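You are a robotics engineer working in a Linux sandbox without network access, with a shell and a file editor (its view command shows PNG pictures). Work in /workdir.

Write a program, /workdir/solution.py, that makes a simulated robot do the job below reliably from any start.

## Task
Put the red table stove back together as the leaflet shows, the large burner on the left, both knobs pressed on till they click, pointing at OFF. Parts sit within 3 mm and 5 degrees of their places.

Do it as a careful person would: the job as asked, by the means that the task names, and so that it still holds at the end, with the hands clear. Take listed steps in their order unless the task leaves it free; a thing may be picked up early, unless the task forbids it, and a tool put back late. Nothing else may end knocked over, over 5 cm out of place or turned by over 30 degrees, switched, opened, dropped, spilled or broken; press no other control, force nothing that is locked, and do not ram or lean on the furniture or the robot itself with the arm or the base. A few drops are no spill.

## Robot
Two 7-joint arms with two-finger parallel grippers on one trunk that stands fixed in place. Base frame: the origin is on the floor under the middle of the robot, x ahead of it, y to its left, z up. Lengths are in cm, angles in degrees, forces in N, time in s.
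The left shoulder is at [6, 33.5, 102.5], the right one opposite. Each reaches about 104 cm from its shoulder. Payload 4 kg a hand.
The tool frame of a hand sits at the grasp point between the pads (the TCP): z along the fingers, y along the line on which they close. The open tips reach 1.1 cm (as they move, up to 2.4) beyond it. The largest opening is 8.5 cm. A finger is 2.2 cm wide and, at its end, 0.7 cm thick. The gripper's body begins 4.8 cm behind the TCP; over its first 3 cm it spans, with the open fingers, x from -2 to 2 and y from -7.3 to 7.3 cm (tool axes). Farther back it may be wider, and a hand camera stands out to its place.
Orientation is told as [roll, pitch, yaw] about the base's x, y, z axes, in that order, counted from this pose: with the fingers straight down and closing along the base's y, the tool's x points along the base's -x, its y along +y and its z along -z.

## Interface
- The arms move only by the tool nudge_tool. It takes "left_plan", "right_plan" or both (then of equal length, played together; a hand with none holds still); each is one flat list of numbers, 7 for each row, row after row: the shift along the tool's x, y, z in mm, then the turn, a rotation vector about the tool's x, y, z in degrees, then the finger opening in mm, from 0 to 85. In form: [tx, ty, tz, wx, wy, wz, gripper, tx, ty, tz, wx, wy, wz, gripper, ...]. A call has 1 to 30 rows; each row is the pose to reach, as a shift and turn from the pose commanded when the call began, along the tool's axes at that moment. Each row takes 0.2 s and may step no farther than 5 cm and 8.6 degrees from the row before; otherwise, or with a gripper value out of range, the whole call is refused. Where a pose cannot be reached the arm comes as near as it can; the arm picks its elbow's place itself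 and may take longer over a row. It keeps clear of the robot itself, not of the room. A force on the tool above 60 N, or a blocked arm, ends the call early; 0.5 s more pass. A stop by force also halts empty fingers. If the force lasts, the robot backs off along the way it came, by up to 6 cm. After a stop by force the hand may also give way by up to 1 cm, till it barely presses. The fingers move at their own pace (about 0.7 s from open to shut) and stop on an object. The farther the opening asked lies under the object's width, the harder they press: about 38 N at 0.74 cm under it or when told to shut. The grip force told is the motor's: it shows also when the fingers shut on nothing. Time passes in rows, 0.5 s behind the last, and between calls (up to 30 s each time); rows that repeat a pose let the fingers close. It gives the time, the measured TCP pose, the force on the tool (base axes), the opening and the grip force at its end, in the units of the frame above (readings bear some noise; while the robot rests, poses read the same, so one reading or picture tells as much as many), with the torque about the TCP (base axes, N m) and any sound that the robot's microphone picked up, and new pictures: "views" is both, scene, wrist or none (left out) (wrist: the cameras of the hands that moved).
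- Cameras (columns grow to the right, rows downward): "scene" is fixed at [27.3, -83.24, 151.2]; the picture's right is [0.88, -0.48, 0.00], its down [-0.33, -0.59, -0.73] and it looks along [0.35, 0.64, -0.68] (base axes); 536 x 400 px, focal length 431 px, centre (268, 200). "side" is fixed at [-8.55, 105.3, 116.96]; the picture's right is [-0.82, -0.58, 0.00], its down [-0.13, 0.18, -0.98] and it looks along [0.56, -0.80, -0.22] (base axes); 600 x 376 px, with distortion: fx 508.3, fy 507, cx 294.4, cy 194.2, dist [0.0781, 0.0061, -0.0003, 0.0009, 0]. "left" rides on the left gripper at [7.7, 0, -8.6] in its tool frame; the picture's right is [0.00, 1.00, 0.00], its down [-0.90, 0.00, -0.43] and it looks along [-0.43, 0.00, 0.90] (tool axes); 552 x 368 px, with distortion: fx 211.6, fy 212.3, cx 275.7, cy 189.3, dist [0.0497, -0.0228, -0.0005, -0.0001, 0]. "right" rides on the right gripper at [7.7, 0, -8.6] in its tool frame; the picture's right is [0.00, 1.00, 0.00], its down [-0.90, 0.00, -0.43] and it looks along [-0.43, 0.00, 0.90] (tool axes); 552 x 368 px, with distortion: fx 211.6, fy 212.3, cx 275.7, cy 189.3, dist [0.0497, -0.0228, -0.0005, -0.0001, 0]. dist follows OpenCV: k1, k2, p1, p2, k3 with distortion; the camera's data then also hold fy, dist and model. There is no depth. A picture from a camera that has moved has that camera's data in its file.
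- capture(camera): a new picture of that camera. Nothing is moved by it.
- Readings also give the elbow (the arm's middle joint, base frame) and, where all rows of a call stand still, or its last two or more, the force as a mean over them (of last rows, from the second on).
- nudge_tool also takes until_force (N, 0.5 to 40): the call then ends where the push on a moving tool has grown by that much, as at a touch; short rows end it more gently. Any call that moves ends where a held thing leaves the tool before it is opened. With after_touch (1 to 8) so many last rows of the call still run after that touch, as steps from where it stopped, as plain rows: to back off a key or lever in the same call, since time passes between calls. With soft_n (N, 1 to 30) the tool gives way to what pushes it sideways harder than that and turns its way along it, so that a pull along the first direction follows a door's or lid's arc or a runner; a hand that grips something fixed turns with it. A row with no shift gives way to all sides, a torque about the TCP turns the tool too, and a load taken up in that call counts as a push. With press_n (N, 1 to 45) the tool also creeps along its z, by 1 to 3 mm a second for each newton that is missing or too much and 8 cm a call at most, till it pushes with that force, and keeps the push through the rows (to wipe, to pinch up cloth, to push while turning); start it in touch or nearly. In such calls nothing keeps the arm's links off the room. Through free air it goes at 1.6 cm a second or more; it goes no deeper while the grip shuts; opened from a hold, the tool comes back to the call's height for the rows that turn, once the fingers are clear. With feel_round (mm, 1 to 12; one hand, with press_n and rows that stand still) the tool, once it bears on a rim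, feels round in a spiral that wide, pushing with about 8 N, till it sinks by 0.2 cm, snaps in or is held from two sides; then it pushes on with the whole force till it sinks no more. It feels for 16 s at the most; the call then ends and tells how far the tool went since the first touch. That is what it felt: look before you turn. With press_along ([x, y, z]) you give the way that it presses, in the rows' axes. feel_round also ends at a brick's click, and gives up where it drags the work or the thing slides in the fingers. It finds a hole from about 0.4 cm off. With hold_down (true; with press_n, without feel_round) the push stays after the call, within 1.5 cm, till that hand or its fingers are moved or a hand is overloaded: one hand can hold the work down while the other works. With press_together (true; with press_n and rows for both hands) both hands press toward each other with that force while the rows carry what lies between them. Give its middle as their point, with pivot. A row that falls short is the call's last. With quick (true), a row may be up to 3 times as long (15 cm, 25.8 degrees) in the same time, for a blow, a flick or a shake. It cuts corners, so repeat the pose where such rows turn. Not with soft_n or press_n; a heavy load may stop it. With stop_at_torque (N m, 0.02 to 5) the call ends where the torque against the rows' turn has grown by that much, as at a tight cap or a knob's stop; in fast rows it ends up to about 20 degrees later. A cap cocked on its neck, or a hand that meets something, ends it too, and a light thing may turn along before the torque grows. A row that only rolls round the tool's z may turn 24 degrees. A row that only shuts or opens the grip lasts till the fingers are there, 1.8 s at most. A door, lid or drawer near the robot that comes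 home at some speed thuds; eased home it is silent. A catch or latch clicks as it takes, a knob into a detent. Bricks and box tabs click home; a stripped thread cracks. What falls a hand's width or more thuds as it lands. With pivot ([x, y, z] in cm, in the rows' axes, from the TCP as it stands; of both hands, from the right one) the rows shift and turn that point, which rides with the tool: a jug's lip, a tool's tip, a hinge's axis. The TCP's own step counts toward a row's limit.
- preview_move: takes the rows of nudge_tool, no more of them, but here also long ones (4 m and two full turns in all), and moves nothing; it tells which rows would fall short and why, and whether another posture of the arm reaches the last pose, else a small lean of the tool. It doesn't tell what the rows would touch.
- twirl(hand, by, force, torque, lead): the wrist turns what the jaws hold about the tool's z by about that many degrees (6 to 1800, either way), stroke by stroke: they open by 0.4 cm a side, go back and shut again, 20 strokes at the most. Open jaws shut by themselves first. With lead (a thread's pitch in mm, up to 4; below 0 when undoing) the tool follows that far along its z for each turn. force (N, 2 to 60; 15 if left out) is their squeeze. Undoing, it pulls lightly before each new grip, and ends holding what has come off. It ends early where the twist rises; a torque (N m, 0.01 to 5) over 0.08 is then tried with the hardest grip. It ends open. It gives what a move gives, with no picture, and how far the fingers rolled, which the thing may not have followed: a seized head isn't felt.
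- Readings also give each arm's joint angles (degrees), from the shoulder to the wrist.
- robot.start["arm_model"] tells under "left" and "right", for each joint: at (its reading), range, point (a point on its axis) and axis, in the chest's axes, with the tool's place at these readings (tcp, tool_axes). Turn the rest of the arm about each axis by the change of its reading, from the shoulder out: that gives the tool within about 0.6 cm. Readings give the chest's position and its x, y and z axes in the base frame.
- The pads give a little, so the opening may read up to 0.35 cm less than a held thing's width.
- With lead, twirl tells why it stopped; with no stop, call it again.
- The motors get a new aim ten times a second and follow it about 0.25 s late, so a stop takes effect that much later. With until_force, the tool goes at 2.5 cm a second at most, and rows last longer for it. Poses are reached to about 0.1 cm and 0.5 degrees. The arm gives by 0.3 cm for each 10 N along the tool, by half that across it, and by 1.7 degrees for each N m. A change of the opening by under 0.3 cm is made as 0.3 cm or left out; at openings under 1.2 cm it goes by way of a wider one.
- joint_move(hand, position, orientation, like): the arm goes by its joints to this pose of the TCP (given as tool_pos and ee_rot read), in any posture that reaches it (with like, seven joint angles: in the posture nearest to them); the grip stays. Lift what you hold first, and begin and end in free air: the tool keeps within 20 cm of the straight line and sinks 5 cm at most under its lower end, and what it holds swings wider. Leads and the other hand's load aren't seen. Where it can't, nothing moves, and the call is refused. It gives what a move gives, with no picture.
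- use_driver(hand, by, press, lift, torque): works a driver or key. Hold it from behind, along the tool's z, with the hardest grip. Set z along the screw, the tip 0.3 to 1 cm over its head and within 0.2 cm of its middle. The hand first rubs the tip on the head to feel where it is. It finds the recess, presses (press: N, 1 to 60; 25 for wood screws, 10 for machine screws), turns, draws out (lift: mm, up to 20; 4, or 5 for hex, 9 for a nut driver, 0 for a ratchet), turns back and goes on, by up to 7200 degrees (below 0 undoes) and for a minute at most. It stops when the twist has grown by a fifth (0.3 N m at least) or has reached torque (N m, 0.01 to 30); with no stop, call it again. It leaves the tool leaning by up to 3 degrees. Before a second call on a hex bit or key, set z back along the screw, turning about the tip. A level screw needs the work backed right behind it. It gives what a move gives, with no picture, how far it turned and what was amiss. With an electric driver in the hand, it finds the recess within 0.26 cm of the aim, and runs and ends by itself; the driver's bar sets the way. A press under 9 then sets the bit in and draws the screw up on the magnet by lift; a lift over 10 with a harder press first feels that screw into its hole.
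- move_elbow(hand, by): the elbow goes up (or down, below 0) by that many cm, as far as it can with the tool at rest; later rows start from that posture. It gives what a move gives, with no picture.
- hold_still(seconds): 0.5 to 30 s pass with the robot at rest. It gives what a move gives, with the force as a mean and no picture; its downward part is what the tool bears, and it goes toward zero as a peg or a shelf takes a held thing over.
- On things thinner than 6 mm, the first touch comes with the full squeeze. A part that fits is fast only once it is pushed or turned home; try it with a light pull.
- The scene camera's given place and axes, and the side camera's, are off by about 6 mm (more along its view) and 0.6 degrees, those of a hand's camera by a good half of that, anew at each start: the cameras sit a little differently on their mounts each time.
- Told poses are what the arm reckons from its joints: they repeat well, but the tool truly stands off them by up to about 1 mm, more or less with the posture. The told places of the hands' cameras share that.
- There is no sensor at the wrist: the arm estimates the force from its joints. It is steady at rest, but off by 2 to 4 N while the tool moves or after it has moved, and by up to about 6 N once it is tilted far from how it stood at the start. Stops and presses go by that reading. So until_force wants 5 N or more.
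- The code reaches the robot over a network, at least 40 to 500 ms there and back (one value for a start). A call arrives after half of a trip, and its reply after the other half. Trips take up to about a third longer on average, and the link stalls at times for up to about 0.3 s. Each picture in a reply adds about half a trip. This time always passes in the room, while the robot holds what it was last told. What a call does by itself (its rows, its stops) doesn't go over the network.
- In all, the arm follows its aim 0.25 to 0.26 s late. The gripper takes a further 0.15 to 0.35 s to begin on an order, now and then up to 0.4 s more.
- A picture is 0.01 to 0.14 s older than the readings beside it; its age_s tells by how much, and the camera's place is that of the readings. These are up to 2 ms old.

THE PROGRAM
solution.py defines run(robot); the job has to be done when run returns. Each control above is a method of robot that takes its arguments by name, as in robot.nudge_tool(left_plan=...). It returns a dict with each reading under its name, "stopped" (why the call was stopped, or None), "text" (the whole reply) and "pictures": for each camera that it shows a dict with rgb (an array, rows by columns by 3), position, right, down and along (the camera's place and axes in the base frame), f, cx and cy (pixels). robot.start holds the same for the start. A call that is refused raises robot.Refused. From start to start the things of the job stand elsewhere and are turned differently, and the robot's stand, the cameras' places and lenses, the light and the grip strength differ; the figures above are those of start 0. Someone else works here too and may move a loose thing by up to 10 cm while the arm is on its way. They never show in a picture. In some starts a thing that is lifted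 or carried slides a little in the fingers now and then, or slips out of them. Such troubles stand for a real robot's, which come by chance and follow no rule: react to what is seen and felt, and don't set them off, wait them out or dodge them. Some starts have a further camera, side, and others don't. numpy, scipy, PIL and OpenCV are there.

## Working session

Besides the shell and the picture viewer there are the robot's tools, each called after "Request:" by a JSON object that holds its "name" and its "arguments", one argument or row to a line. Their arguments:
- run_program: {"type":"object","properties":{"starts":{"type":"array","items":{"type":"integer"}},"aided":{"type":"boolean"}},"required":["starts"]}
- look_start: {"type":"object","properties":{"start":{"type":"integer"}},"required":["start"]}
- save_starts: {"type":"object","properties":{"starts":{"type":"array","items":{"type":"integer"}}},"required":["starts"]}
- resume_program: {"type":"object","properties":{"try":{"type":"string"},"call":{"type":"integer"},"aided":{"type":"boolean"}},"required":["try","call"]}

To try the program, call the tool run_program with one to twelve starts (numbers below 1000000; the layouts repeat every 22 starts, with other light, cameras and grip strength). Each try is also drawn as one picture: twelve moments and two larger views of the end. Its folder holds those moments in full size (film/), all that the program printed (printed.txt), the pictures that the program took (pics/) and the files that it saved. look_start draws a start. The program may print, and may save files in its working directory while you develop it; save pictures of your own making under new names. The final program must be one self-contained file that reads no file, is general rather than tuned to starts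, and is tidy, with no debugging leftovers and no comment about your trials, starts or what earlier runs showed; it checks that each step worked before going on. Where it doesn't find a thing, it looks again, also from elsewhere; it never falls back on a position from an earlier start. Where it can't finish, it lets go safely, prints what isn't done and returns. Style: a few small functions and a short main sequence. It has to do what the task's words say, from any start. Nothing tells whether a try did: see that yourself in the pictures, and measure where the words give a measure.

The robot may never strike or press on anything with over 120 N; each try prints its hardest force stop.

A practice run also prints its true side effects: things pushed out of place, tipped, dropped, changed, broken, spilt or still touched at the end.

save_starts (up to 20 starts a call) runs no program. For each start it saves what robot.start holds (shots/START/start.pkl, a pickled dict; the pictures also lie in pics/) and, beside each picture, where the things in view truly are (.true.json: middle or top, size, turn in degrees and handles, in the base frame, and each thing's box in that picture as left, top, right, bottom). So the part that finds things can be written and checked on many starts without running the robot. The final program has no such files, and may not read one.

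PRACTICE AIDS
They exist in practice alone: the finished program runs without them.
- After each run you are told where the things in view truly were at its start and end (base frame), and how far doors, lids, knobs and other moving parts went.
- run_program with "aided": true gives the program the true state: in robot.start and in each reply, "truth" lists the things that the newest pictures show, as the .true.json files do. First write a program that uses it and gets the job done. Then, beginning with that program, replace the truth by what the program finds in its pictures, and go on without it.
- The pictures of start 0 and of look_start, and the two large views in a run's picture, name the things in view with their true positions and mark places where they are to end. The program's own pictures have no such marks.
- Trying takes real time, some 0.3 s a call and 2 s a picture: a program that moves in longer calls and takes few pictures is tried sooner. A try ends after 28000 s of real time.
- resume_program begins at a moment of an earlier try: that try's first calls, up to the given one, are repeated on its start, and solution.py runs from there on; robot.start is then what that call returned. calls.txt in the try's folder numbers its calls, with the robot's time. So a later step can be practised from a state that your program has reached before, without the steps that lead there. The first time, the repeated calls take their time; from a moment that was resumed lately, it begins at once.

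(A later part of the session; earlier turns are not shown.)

View /workdir/runs/003_start1/pics/000_scene.png

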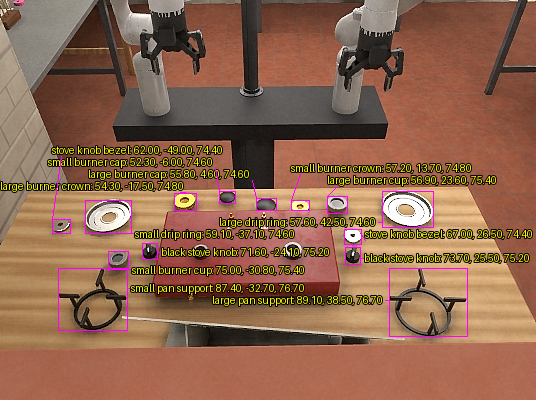

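```bash
cd /workdir; python3 - <<'E'
import json,glob
for i in range(22):
    seen=set()
    for f in glob.glob(f'shots/{i}/pics/*.true.json'):
        for t in json.load(open(f))['things']:
            if 'table stove' in t['name'] and not seen:
                seen.add(1); print(i,t)
E
python3 -c "
from PIL import Image
W=Image.new('RGB',(552*3,368*4))
for i in range(12):
    W.paste(Image.open(f'shots/{i}/pics/000_left.png'),((i%3)*552,(i//3)*368))
W.save('tmp/b.png')
"
```

```text
2 {'name': 'red table stove', 'centre': [74.0, -10.0, 77.9], 'size': [41.0, 23.0, 7.8], 'yaw': -90.0, 'tilt': 0, 'foot_top_z': [74.0, 81.8], 'box': [234, 187, 343, 235]}
3 {'name': 'red table stove', 'centre': [74.0, -10.0, 77.9], 'size': [41.0, 23.0, 7.8], 'yaw': -90.0, 'tilt': 0, 'foot_top_z': [74.0, 81.8], 'box': [224, 165, 376, 243]}
5 {'name': 'red table stove', 'centre': [74.0, -5.0, 77.9], 'size': [41.0, 23.0, 7.8], 'yaw': -90.0, 'tilt': 0, 'foot_top_z': [74.0, 81.8], 'box': [253, 180, 364, 241]}
6 {'name': 'red table stove', 'centre': [74.0, -5.0, 77.9], 'size': [41.0, 23.0, 7.8], 'yaw': -90.0, 'tilt': 0, 'foot_top_z': [74.0, 81.8], 'box': [151, 170, 298, 260]}
7 {'name': 'red table stove', 'centre': [74.0, -5.0, 77.9], 'size': [41.0, 23.0, 7.8], 'yaw': -90.0, 'tilt': 0, 'foot_top_z': [74.0, 81.8], 'box': [218, 190, 321, 237]}
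8 {'name': 'red table stove', 'centre': [79.0, -15.0, 77.9], 'size': [41.0, 23.0, 7.8], 'yaw': -90.0, 'tilt': 0, 'foot_top_z': [74.0, 81.8], 'box': [231, 142, 398, 237]}
9 {'name': 'red table stove', 'centre': [74.0, -15.0, 77.9], 'size': [41.0, 23.0, 7.8], 'yaw': -90.0, 'tilt': 0, 'foot_top_z': [74.0, 81.8], 'box': [198, 153, 370, 250]}
11 {'name': 'red table stove', 'centre': [74.0, 0.0, 77.9], 'size': [41.0, 23.0, 7.8], 'yaw': -90.0, 'tilt': 0, 'foot_top_z': [74.0, 81.8], 'box': [223, 170, 414, 247]}
12 {'name': 'red table stove', 'centre': [79.0, -5.0, 77.9], 'size': [41.0, 23.0, 7.8], 'yaw': -90.0, 'tilt': 0, 'foot_top_z': [74.0, 81.8], 'box': [209, 153, 354, 235]}
14 {'name': 'red table stove', 'centre': [74.0, -5.0, 77.9], 'size': [41.0, 23.0, 7.8], 'yaw': -90.0, 'tilt': 0, 'foot_top_z': [74.0, 81.8], 'box': [219, 157, 357, 229]}
15 {'name': 'red table stove', 'centre': [74.0, -5.0, 77.9], 'size': [41.0, 23.0, 7.8], 'yaw': -90.0, 'tilt': 0, 'foot_top_z': [74.0, 81.8], 'box': [194, 172, 384, 258]}
16 {'name': 'red table stove', 'centre': [74.0, 5.0, 77.9], 'size': [41.0, 23.0, 7.8], 'yaw': -90.0, 'tilt': 0, 'foot_top_z': [74.0, 81.8], 'box': [228, 186, 379, 246]}
17 {'name': 'red table stove', 'centre': [74.0, -5.0, 77.9], 'size': [41.0, 23.0, 7.8], 'yaw': -90.0, 'tilt': 0, 'foot_top_z': [74.0, 81.8], 'box': [242, 184, 358, 240]}
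18 {'name': 'red table stove', 'centre': [74.0, -15.0, 77.9], 'size': [41.0, 23.0, 7.8], 'yaw': -90.0, 'tilt': 0, 'foot_top_z': [74.0, 81.8], 'box': [215, 188, 328, 242]}
19 {'name': 'red table stove', 'centre': [74.0, -10.0, 77.9], 'size': [41.0, 23.0, 7.8], 'yaw': -90.0, 'tilt': 0, 'foot_top_z': [74.0, 81.8], 'box': [205, 162, 330, 241]}
20 {'name': 'red table stove', 'centre': [74.0, -5.0, 77.9], 'size': [41.0, 23.0, 7.8], 'yaw': -90.0, 'tilt': 0, 'foot_top_z': [74.0, 81.8], 'box': [168, 186, 361, 269]}
21 {'name': 'red table stove', 'centre': [74.0, -5.0, 77.9], 'size': [41.0, 23.0, 7.8], 'yaw': -90.0, 'tilt': 0, 'foot_top_z': [74.0, 81.8], 'box': [202, 162, 327, 237]}
```

View /workdir/tmp/b.png

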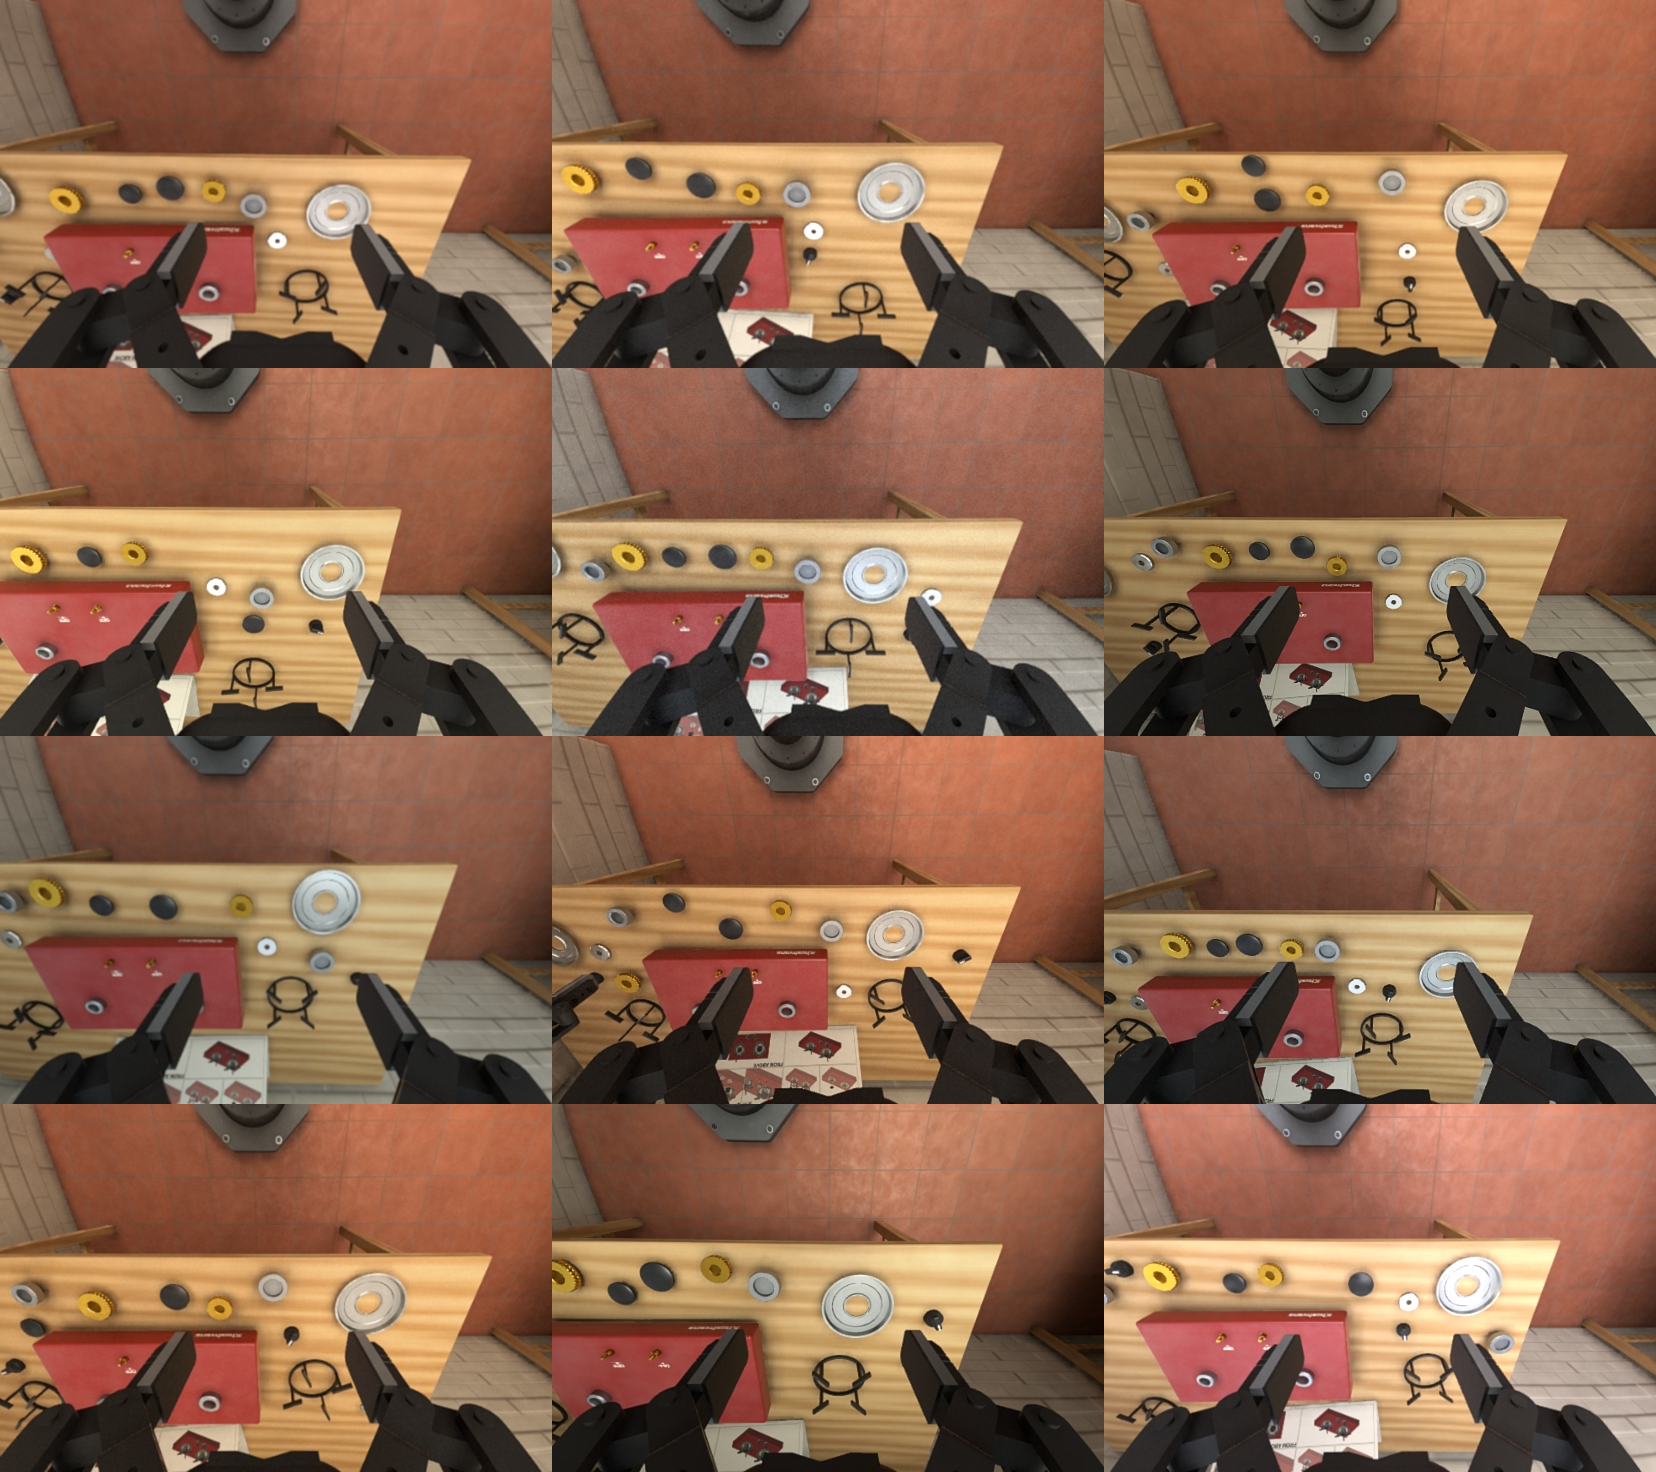

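```bash
cd /workdir; cat > lib0.py <<'E'
import numpy as np, cv2
from scipy.spatial.transform import Rotation as Rot
R0=np.diag([-1.,1,-1])
def frame(head,tilt):
    h,t=np.radians([head,tilt])
    z=np.array([np.sin(t)*np.cos(h),np.sin(t)*np.sin(h),-np.cos(t)])
    y=np.array([np.sin(h),-np.cos(h),0])
    return np.column_stack([np.cross(y,z),y,z])
def rpy(R): return Rot.from_matrix(R@R0.T).as_euler('xyz',degrees=True).tolist()
class Arm:
    def __init__(s,robot,side,state):
        s.r=robot;s.side=side;s.st=state;s.grip=85
    @property
    def p(s): return np.array(s.st['last'][s.side+'_tool_pos'])
    @property
    def R(s): return Rot.from_euler('xyz',s.st['last'][s.side+'_ee_rot'],degrees=True).as_matrix()@R0
    @property
    def q(s): return s.st['last'][s.side+'_joint angles']
    def keep(s,r):
        s.st['last']=r
        if r['stopped']: print('STOPPED',r['stopped'])
        return r
    def jm(s,p,R,like=None):
        kw={} if like is None else dict(like=like)
        return s.keep(s.r.joint_move(hand=s.side,position=list(map(float,p)),orientation=rpy(R),**kw))
    def go(s,p,R=None,grip=None,step=4.0,views='none',hold=0,**kw):
        if grip is not None: s.grip=grip
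        P,Q=s.p,s.R
        R=Q if R is None else R
        d=Q.T@(np.array(p)-P); w=Rot.from_matrix(Q.T@R).as_rotvec(degrees=True)
        n=int(max(1,np.ceil(np.linalg.norm(d)/step),np.ceil(np.linalg.norm(w)/8)))
        rows=[[*(d*10*k/n),*(w*k/n),s.grip] for k in list(range(1,n+1))+[n]*hold]
        if views!='none': kw['views']=views
        return s.keep(s.r.nudge_tool(**{s.side+'_plan':[float(x) for r in rows for x in r]},**kw))
    def cam_at(s,c,R,**kw):
        return s.go(np.array(c)-R@np.array([7.7,0,-8.6]),R,views='wrist',hold=2,**kw)
E
cat > mk.sh <<'E'
#!/bin/bash
cat lib0.py $1 > solution.py
E
chmod +x mk.sh
cat > e1.py <<'E'
def run(robot):
    st={'last':robot.start}
    L,Rr=Arm(robot,'left',st),Arm(robot,'right',st)
    r=L.jm([50,35,105],frame(0,25.5),like=[0,25,0,90,0,40,-90]); print(r['text'])
    r=Rr.jm([50,-35,105],frame(0,25.5),like=[0,25,0,90,0,40,-90]); print(r['text'])
    r=L.cam_at([68,25,122],frame(0,25.5)); print(r['text'])
    r=Rr.cam_at([68,-30,122],frame(0,25.5)); print(r['text'])
    Rr.go([45,-40,105])
    r=L.cam_at([72,-5,108],frame(-10,65)); print(r['text'])
    r=L.cam_at([80,-2,103],frame(-10,70)); print(r['text'])
    r=L.cam_at([80,-12,103],frame(-10,70)); print(r['text'])
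    for c in ([75,4,99],[75,-14,99],[67,-5,97]):
        r=L.cam_at(c,frame(-25,25.5)); print(r['text'])
    L.go(L.p+[0,0,10])
    for c in ([56,10.5,92],[54,-2,92],[59,28,92],[67,17,94],[74,38,92],[82,23,96]):
        L.go(L.p+[0,0,8])
        R=frame(0,25.5)
        L.go(np.array(c)+[0,0,8]-R@np.array([7.7,0,-8.6]),R)
        r=L.cam_at(c,R); print(L.p,L.q)
    L.go(L.p+[0,0,10])
E
./mk.sh e1.py
```

```text
(no output)
```

Request:
{"name": "run_program", "arguments": {
  "starts": [0],
  "aided": true
}}

```text
start 0: the program ran to its end; ended at 72 s after 31 calls; force stops 0; side effects: none; picture: runs/004_start0/film.png
truly, at the start (base frame, cm): large drip ring middle [59.7, 28.4, 74.6], turned 165.0 degrees; large burner cup middle [57.3, 10.5, 75.4], turned -82.0 degrees; large burner crown middle [57.0, -27.3, 74.8], turned -68.0 degrees; large burner cap middle [54.4, -6.3, 74.6], turned 157.0 degrees; large pan support middle [82.7, 23.3, 76.7], turned -70.0 degrees; stove knob bezel middle [67.5, 15.5, 74.4], turned -108.0 degrees; small drip ring middle [55.3, -43.8, 74.6], turned -166.0 degrees; small burner cup middle [68.6, -52.0, 75.4], turned -169.0 degrees; small burner crown middle [54.6, 2.5, 74.8], turned 173.0 degrees; small burner cap middle [55.7, -14.6, 74.6], turned -24.0 degrees; small pan support middle [82.9, -41.9, 76.7], turned 88.0 degrees; stove knob bezel middle [71.8, -36.6, 74.4], turned 160.0 degrees; black stove knob middle [74.4, 38.3, 75.2], turned -39.0 degrees; black stove knob middle [86.5, -54.9, 75.2], turned 135.0 degrees
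truly, at the end (base frame, cm): large drip ring middle [59.7, 28.4, 74.6], turned 165.0 degrees; large burner cup middle [57.3, 10.5, 75.4], turned -82.0 degrees; large burner crown middle [57.0, -27.3, 74.8], turned -68.0 degrees; large burner cap middle [54.4, -6.3, 74.6], turned 157.0 degrees; large pan support middle [82.7, 23.3, 76.7], turned -70.0 degrees; stove knob bezel middle [67.5, 15.5, 74.4], turned -108.0 degrees; small drip ring middle [55.3, -43.8, 74.6], turned -166.0 degrees; small burner cup middle [68.6, -52.0, 75.4], turned -169.0 degrees; small burner crown middle [54.6, 2.5, 74.8], turned 173.0 degrees; small burner cap middle [55.7, -14.6, 74.6], turned -24.0 degrees; small pan support middle [82.9, -41.9, 76.7], turned 88.0 degrees; stove knob bezel middle [71.8, -36.6, 74.4], turned 160.0 degrees; black stove knob middle [74.4, 38.3, 75.2], turned -39.0 degrees; black stove knob middle [86.5, -54.9, 75.2], turned 135.0 degrees; red table stove middle [74.0, -10.0, 77.9], turned -90.0 degrees
right_contact_force: [1.5, -0.1, -1.4]
right_mean force: [1.38, 0.01, -1.42]
right_ft_torque: [0.02, 0.07, -0.05]
right_gripper_width: 8.51
right_grip_force: 0.1
right_joint angles: [-89.5, -6.2, -66.1, 113.5, -20.7, 47.0, 33.5]
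right_elbow: [4.99, -27.91, 144.19]
left joints allow a turn about the tool's z of: [210.0, -210.0]
chest position: [0.01, -0.0, 102.48]
chest axes: [[1.0, 0.0, 0.0], [0.0, 1.0, 0.0], [0.0, 0.0, 1.0]]
time: 36.4
left_tool_pos: [72.14, -12.58, 87.88]
left_ee_rot: [0.2, 25.6, 155.3]
left_contact_force: [-0.8, -0.7, 0.4]
left_mean force: [-0.7, -0.76, 0.81]
left_ft_torque: [0.22, -0.05, -0.14]
left_gripper_width: 8.51
left_grip_force: 0.0
left_joint angles: [22.1, 68.8, -54.6, 41.8, 63.8, 63.0, -34.4]
left_elbow: [42.49, 19.1, 118.21]
right_tool_pos: [45.02, -40.01, 105.03]
right_ee_rot: [0.0, 25.3, 180.0]
right_contact_force: [1.7, -0.4, -0.4]
right_mean force: [1.55, -0.41, -0.34]
right_ft_torque: [0.05, 0.12, -0.04]
right_gripper_width: 8.51
right_grip_force: 0.0
right_joint angles: [-89.5, -6.2, -66.1, 113.5, -20.7, 47.0, 33.5]
right_elbow: [4.99, -27.91, 144.19]
left joints allow a turn about the tool's z of: [210.0, -150.0]
chest position: [0.01, -0.0, 102.48]
chest axes: [[1.0, 0.0, 0.0], [0.0, 1.0, 0.0], [0.0, 0.0, 1.0]]
time: 38.5
left_tool_pos: [64.07, -3.62, 85.99]
left_ee_rot: [0.0, 25.6, 155.2]
left_contact_force: [-0.7, -0.3, 2.3]
left_mean force: [-1.16, 0.07, 2.05]
left_ft_torque: [0.23, 0.07, 0.0]
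left_gripper_width: 8.51
left_grip_force: 0.2
left_joint angles: [8.2, 56.8, -52.5, 79.1, 68.6, 49.1, -53.6]
left_elbow: [40.7, 28.8, 125.89]
right_tool_pos: [45.03, -40.0, 105.03]
right_ee_rot: [0.0, 25.3, 180.0]
right_contact_force: [1.8, -1.1, -1.0]
right_mean force: [1.84, -0.92, -0.95]
right_ft_torque: [0.09, 0.1, 0.03]
right_gripper_width: 8.51
right_grip_force: 0.0
right_joint angles: [-89.4, -6.2, -66.1, 113.5, -20.7, 47.0, 33.5]
right_elbow: [4.99, -27.91, 144.19]
left joints allow a turn about the tool's z of: [230.0, -210.0]
chest position: [0.01, -0.0, 102.48]
chest axes: [[1.0, 0.0, 0.0], [0.0, 1.0, 0.0], [0.0, 0.0, 1.0]]
[52.75 10.48 80.86] [6.7, 44.5, -40.4, 113.2, 85.6, 40.5, -107.3]
[50.76 -2.03 81.01] [22.8, 49.8, -41.0, 100.1, 77.4, 49.7, -107.3]
[55.65 27.96 80.91] [-18.8, 40.8, -38.0, 119.9, 94.0, 26.4, -94.3]
[63.81 17.1  83.  ] [-9.0, 50.4, -48.0, 99.3, 79.9, 43.3, -82.0]
[70.73 37.99 80.95] [-33.2, 58.2, -51.4, 89.6, 73.7, 39.1, -48.7]
[78.71 22.96 84.88] [-12.3, 62.3, -52.1, 67.0, 66.8, 52.2, -47.1]
```

```bash
cd /workdir; ls runs/004_start0 runs/004_start0/pics; cat runs/004_start0/calls.txt | cut -c1-150 | head -40; head -60 runs/004_start0/printed.txt; cat > mont.py <<'E'
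import sys
from PIL import Image, ImageDraw
# usage: mont.py out cols scale files...
out,cols,sc=sys.argv[1],int(sys.argv[2]),float(sys.argv[3]); fs=sys.argv[4:]
ims=[Image.open(f).convert('RGB') for f in fs]
w,h=int(max(i.width for i in ims)*sc),int(max(i.height for i in ims)*sc)
W=Image.new('RGB',(w*cols,h*((len(ims)+cols-1)//cols)))
for k,(i,f) in enumerate(zip(ims,fs)):
    i=i.resize((int(i.width*sc),int(i.height*sc)),Image.LANCZOS); ImageDraw.Draw(i).text((3,3),f.split('/')[-1],fill=(0,255,0))
    W.paste(i,((k%cols)*w,(k//cols)*h))
W.save(out)
E
```

```text
runs/004_start0:
calls.txt
film
film.png
pics
printed.txt
solution.py

runs/004_start0/pics:
000_left.json
000_left.png
000_right.json
000_right.png
000_scene.json
000_scene.png
000_side.json
000_side.png
005_left.json
005_left.png
006_right.json
006_right.png
009_left.json
009_left.png
010_left.json
010_left.png
011_left.json
011_left.png
013_left.json
013_left.png
014_left.json
014_left.png
016_left.json
016_left.png
021_left.json
021_left.png
024_left.json
024_left.png
028_left.json
028_left.png
032_left.json
032_left.png
036_left.json
036_left.png
040_left.json
040_left.png
1 8.5 s joint_move
2 17.1 s joint_move
3 19.4 s nudge_tool
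4 21.7 s nudge_tool
5 24.4 s nudge_tool
6 27.5 s nudge_tool
7 29.4 s nudge_tool
8 31.2 s nudge_tool
9 34.1 s nudge_tool
10 36.4 s nudge_tool
11 38.5 s nudge_tool
12 40.0 s nudge_tool
13 41.4 s nudge_tool
14 43.4 s nudge_tool
15 45.1 s nudge_tool
16 46.5 s nudge_tool
17 48.0 s nudge_tool
18 49.5 s nudge_tool
19 50.8 s nudge_tool
20 53.2 s nudge_tool
21 55.0 s nudge_tool
22 56.3 s nudge_tool
23 58.0 s nudge_tool
24 59.5 s nudge_tool
25 61.0 s nudge_tool
26 62.9 s nudge_tool
27 64.5 s nudge_tool
28 65.8 s nudge_tool
29 68.3 s nudge_tool
30 70.1 s nudge_tool
31 72.3 s nudge_tool
time: 8.5
left_tool_pos: [50.03, 34.96, 105.0]
left_ee_rot: [-0.2, 25.4, 179.6]
left_contact_force: [-1.4, -0.5, 1.7]
left_ft_torque: [0.1, 0.02, -0.14]
left_gripper_width: 8.51
left_grip_force: 0.1
left_joint angles: [-64.6, 8.6, -67.5, 108.0, 12.2, 43.7, -7.6]
left_elbow: [7.6, 38.5, 144.2]
right_tool_pos: [42.41, -17.69, 110.23]
right_ee_rot: [0.1, 0.0, 0.0]
right_contact_force: [0.6, 0.9, 0.1]
right_ft_torque: [-0.21, 0.08, 0.0]
right_gripper_width: 8.51
right_grip_force: 0.0
right_joint angles: [-11.5, 16.1, -46.2, 82.4, 11.5, 86.3, 145.7]
right_elbow: [16.8, -36.0, 143.02]
chest position: [0.01, -0.0, 102.48]
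chest axes: [[1.0, 0.0, 0.0], [0.0, 1.0, 0.0], [0.0, 0.0, 1.0]]
time: 17.1
left_tool_pos: [50.04, 34.95, 105.0]
left_ee_rot: [-0.2, 25.3, 179.6]
left_contact_force: [-1.2, -1.0, 1.9]
left_ft_torque: [0.03, 0.15, -0.16]
left_gripper_width: 8.51
left_grip_force: 0.0
left_joint angles: [-64.4, 8.6, -67.4, 107.9, 12.2, 43.8, -7.6]
left_elbow: [7.58, 38.62, 144.2]
right_tool_pos: [49.97, -34.96, 104.94]
right_ee_rot: [0.0, 25.8, -180.0]
right_contact_force: [1.6, 1.5, -2.5]
right_ft_torque: [-0.17, 0.05, -0.14]
right_gripper_width: 8.51
right_grip_force: 0.2
right_joint angles: [-64.2, 7.8, -66.3, 108.5, 10.6, 42.9, -6.3]
right_elbow: [7.39, -37.99, 144.2]
chest position: [0.01, -0.0, 102.48]
chest axes: [[1.0, 0.0, 0.0], [0.0, 1.0, 0.0], [0.0, 0.0, 1.0]]
time: 19.4
left_tool_pos: [64.71, 25.1, 110.95]
left_ee_rot: [0.0, 25.7, -179.8]
left_contact_force: [-1.0, -0.5, 1.1]
left_mean force: [-0.57, -0.35, 1.71]
left_ft_torque: [0.38, -0.01, -0.27]
left_gripper_width: 8.51
left_grip_force: 0.1
left_joint angles: [-21.0, 28.5, -52.8, 74.0, 35.8, 65.7, -32.3]
left_elbow: [24.09, 40.8, 139.69]
right_tool_pos: [49.97, -34.97, 104.95]
right_ee_rot: [0.0, 25.7, -179.9]
right_contact_force: [2.1, 0.8, -3.2]
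right_mean force: [2.05, 0.88, -3.16]
right_ft_torque: [-0.12, -0.01, -0.02]
right_gripper_width: 8.51
right_grip_force: 0.0
right_joint angles: [-64.3, 7.8, -66.3, 108.5, 10.6, 42.9, -6.3]
right_elbow: [7.39, -37.99, 144.2]
left joints allow a turn about the tool's z of: [220.0, -160.0]
chest position: [0.01, -0.0, 102.48]
chest axes: [[1.0, 0.0, 0.0], [0.0, 1.0, 0.0], [0.0, 0.0, 1.0]]
```

```bash
cd /workdir; P=runs/004_start0/pics; python3 mont.py tmp/a.png 2 1.5 $P/005_left.png $P/006_right.png $P/009_left.png $P/013_left.png;  python3 mont.py tmp/b.png 1 2.6 $P/010_left.png $P/011_left.png
```

```text
(no output)
```

View /workdir/tmp/a.png

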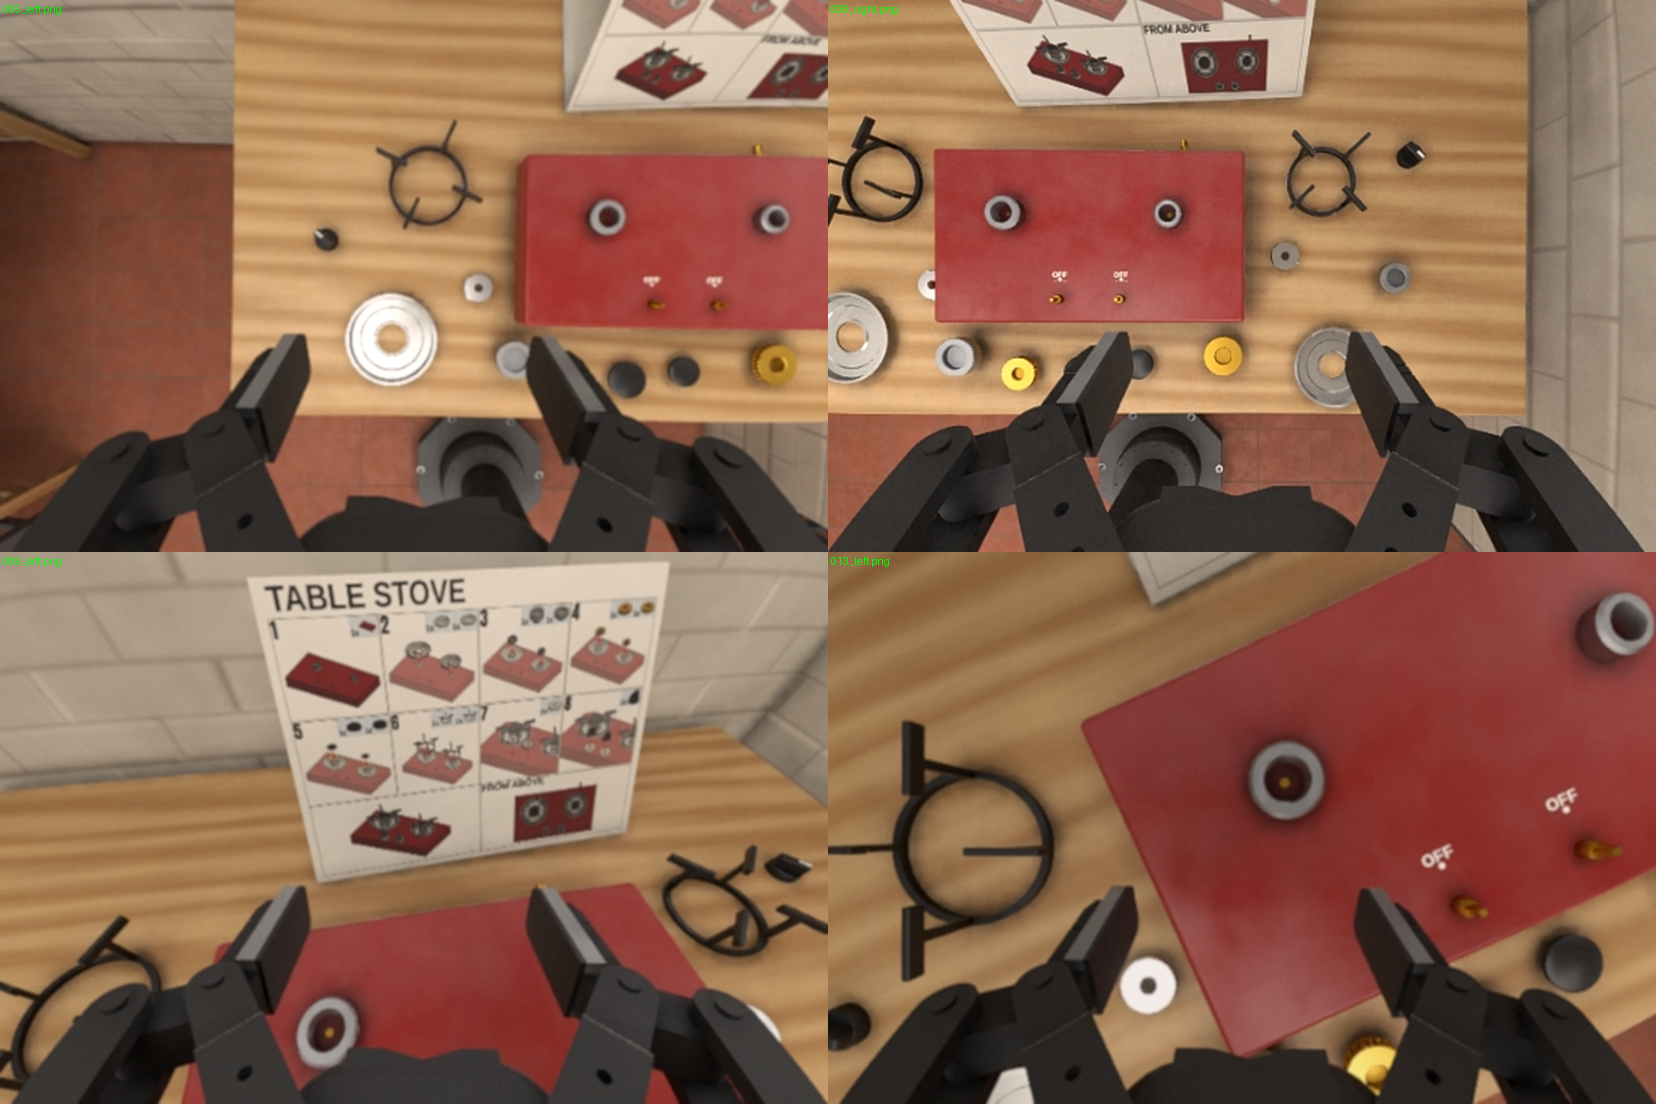

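View /workdir/tmp/b.png

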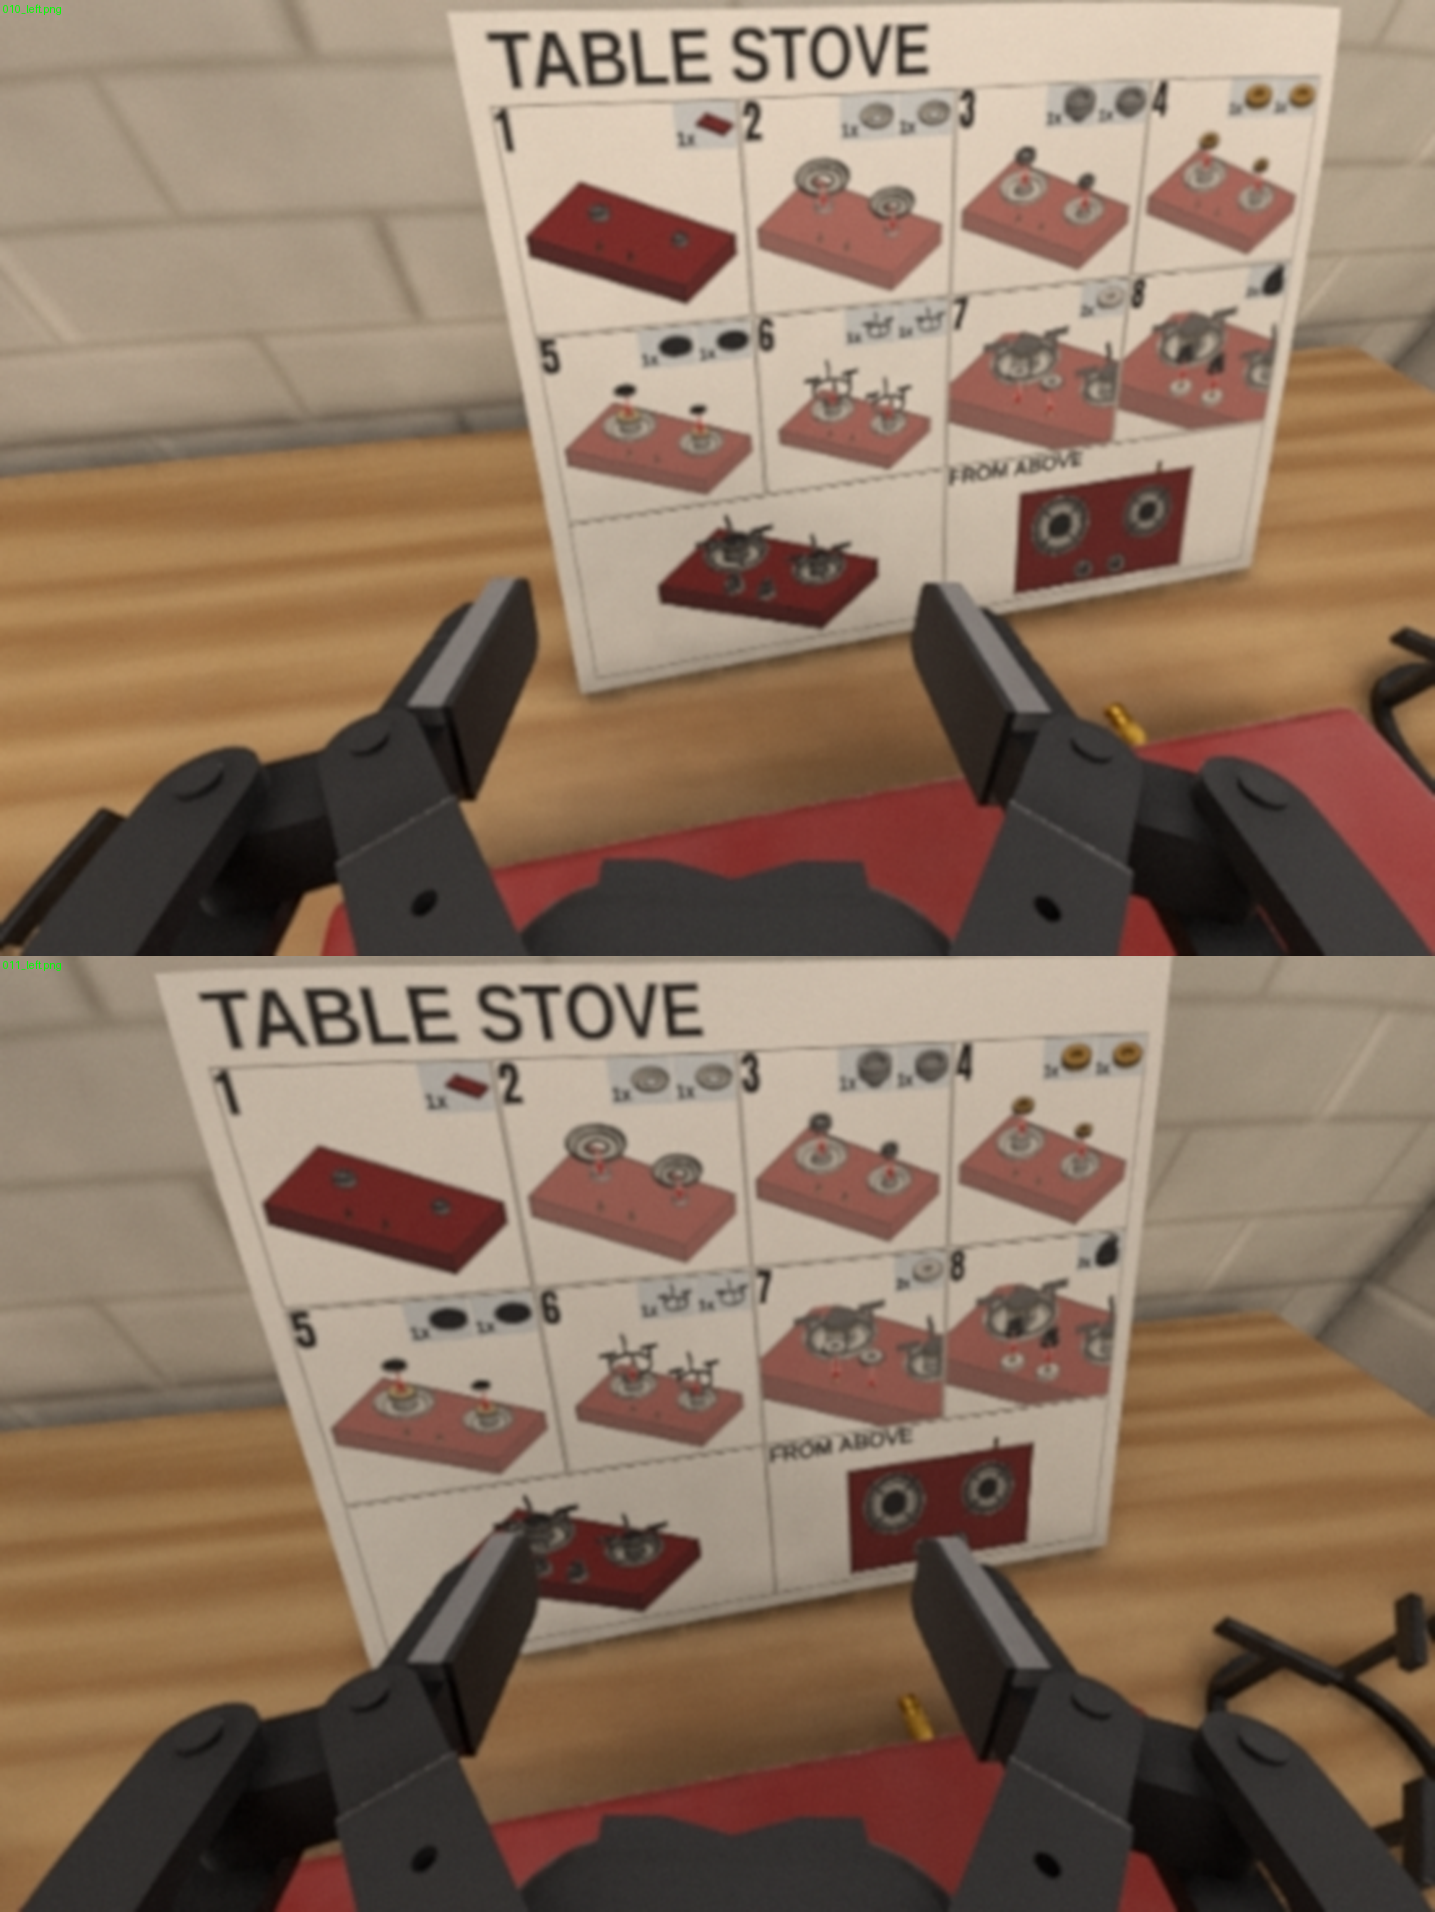

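```bash
cd /workdir; P=runs/004_start0/pics; python3 mont.py tmp/a.png 2 1.5 $P/016_left.png $P/021_left.png $P/028_left.png $P/032_left.png $P/036_left.png $P/040_left.png
```

```text
(no output)
```

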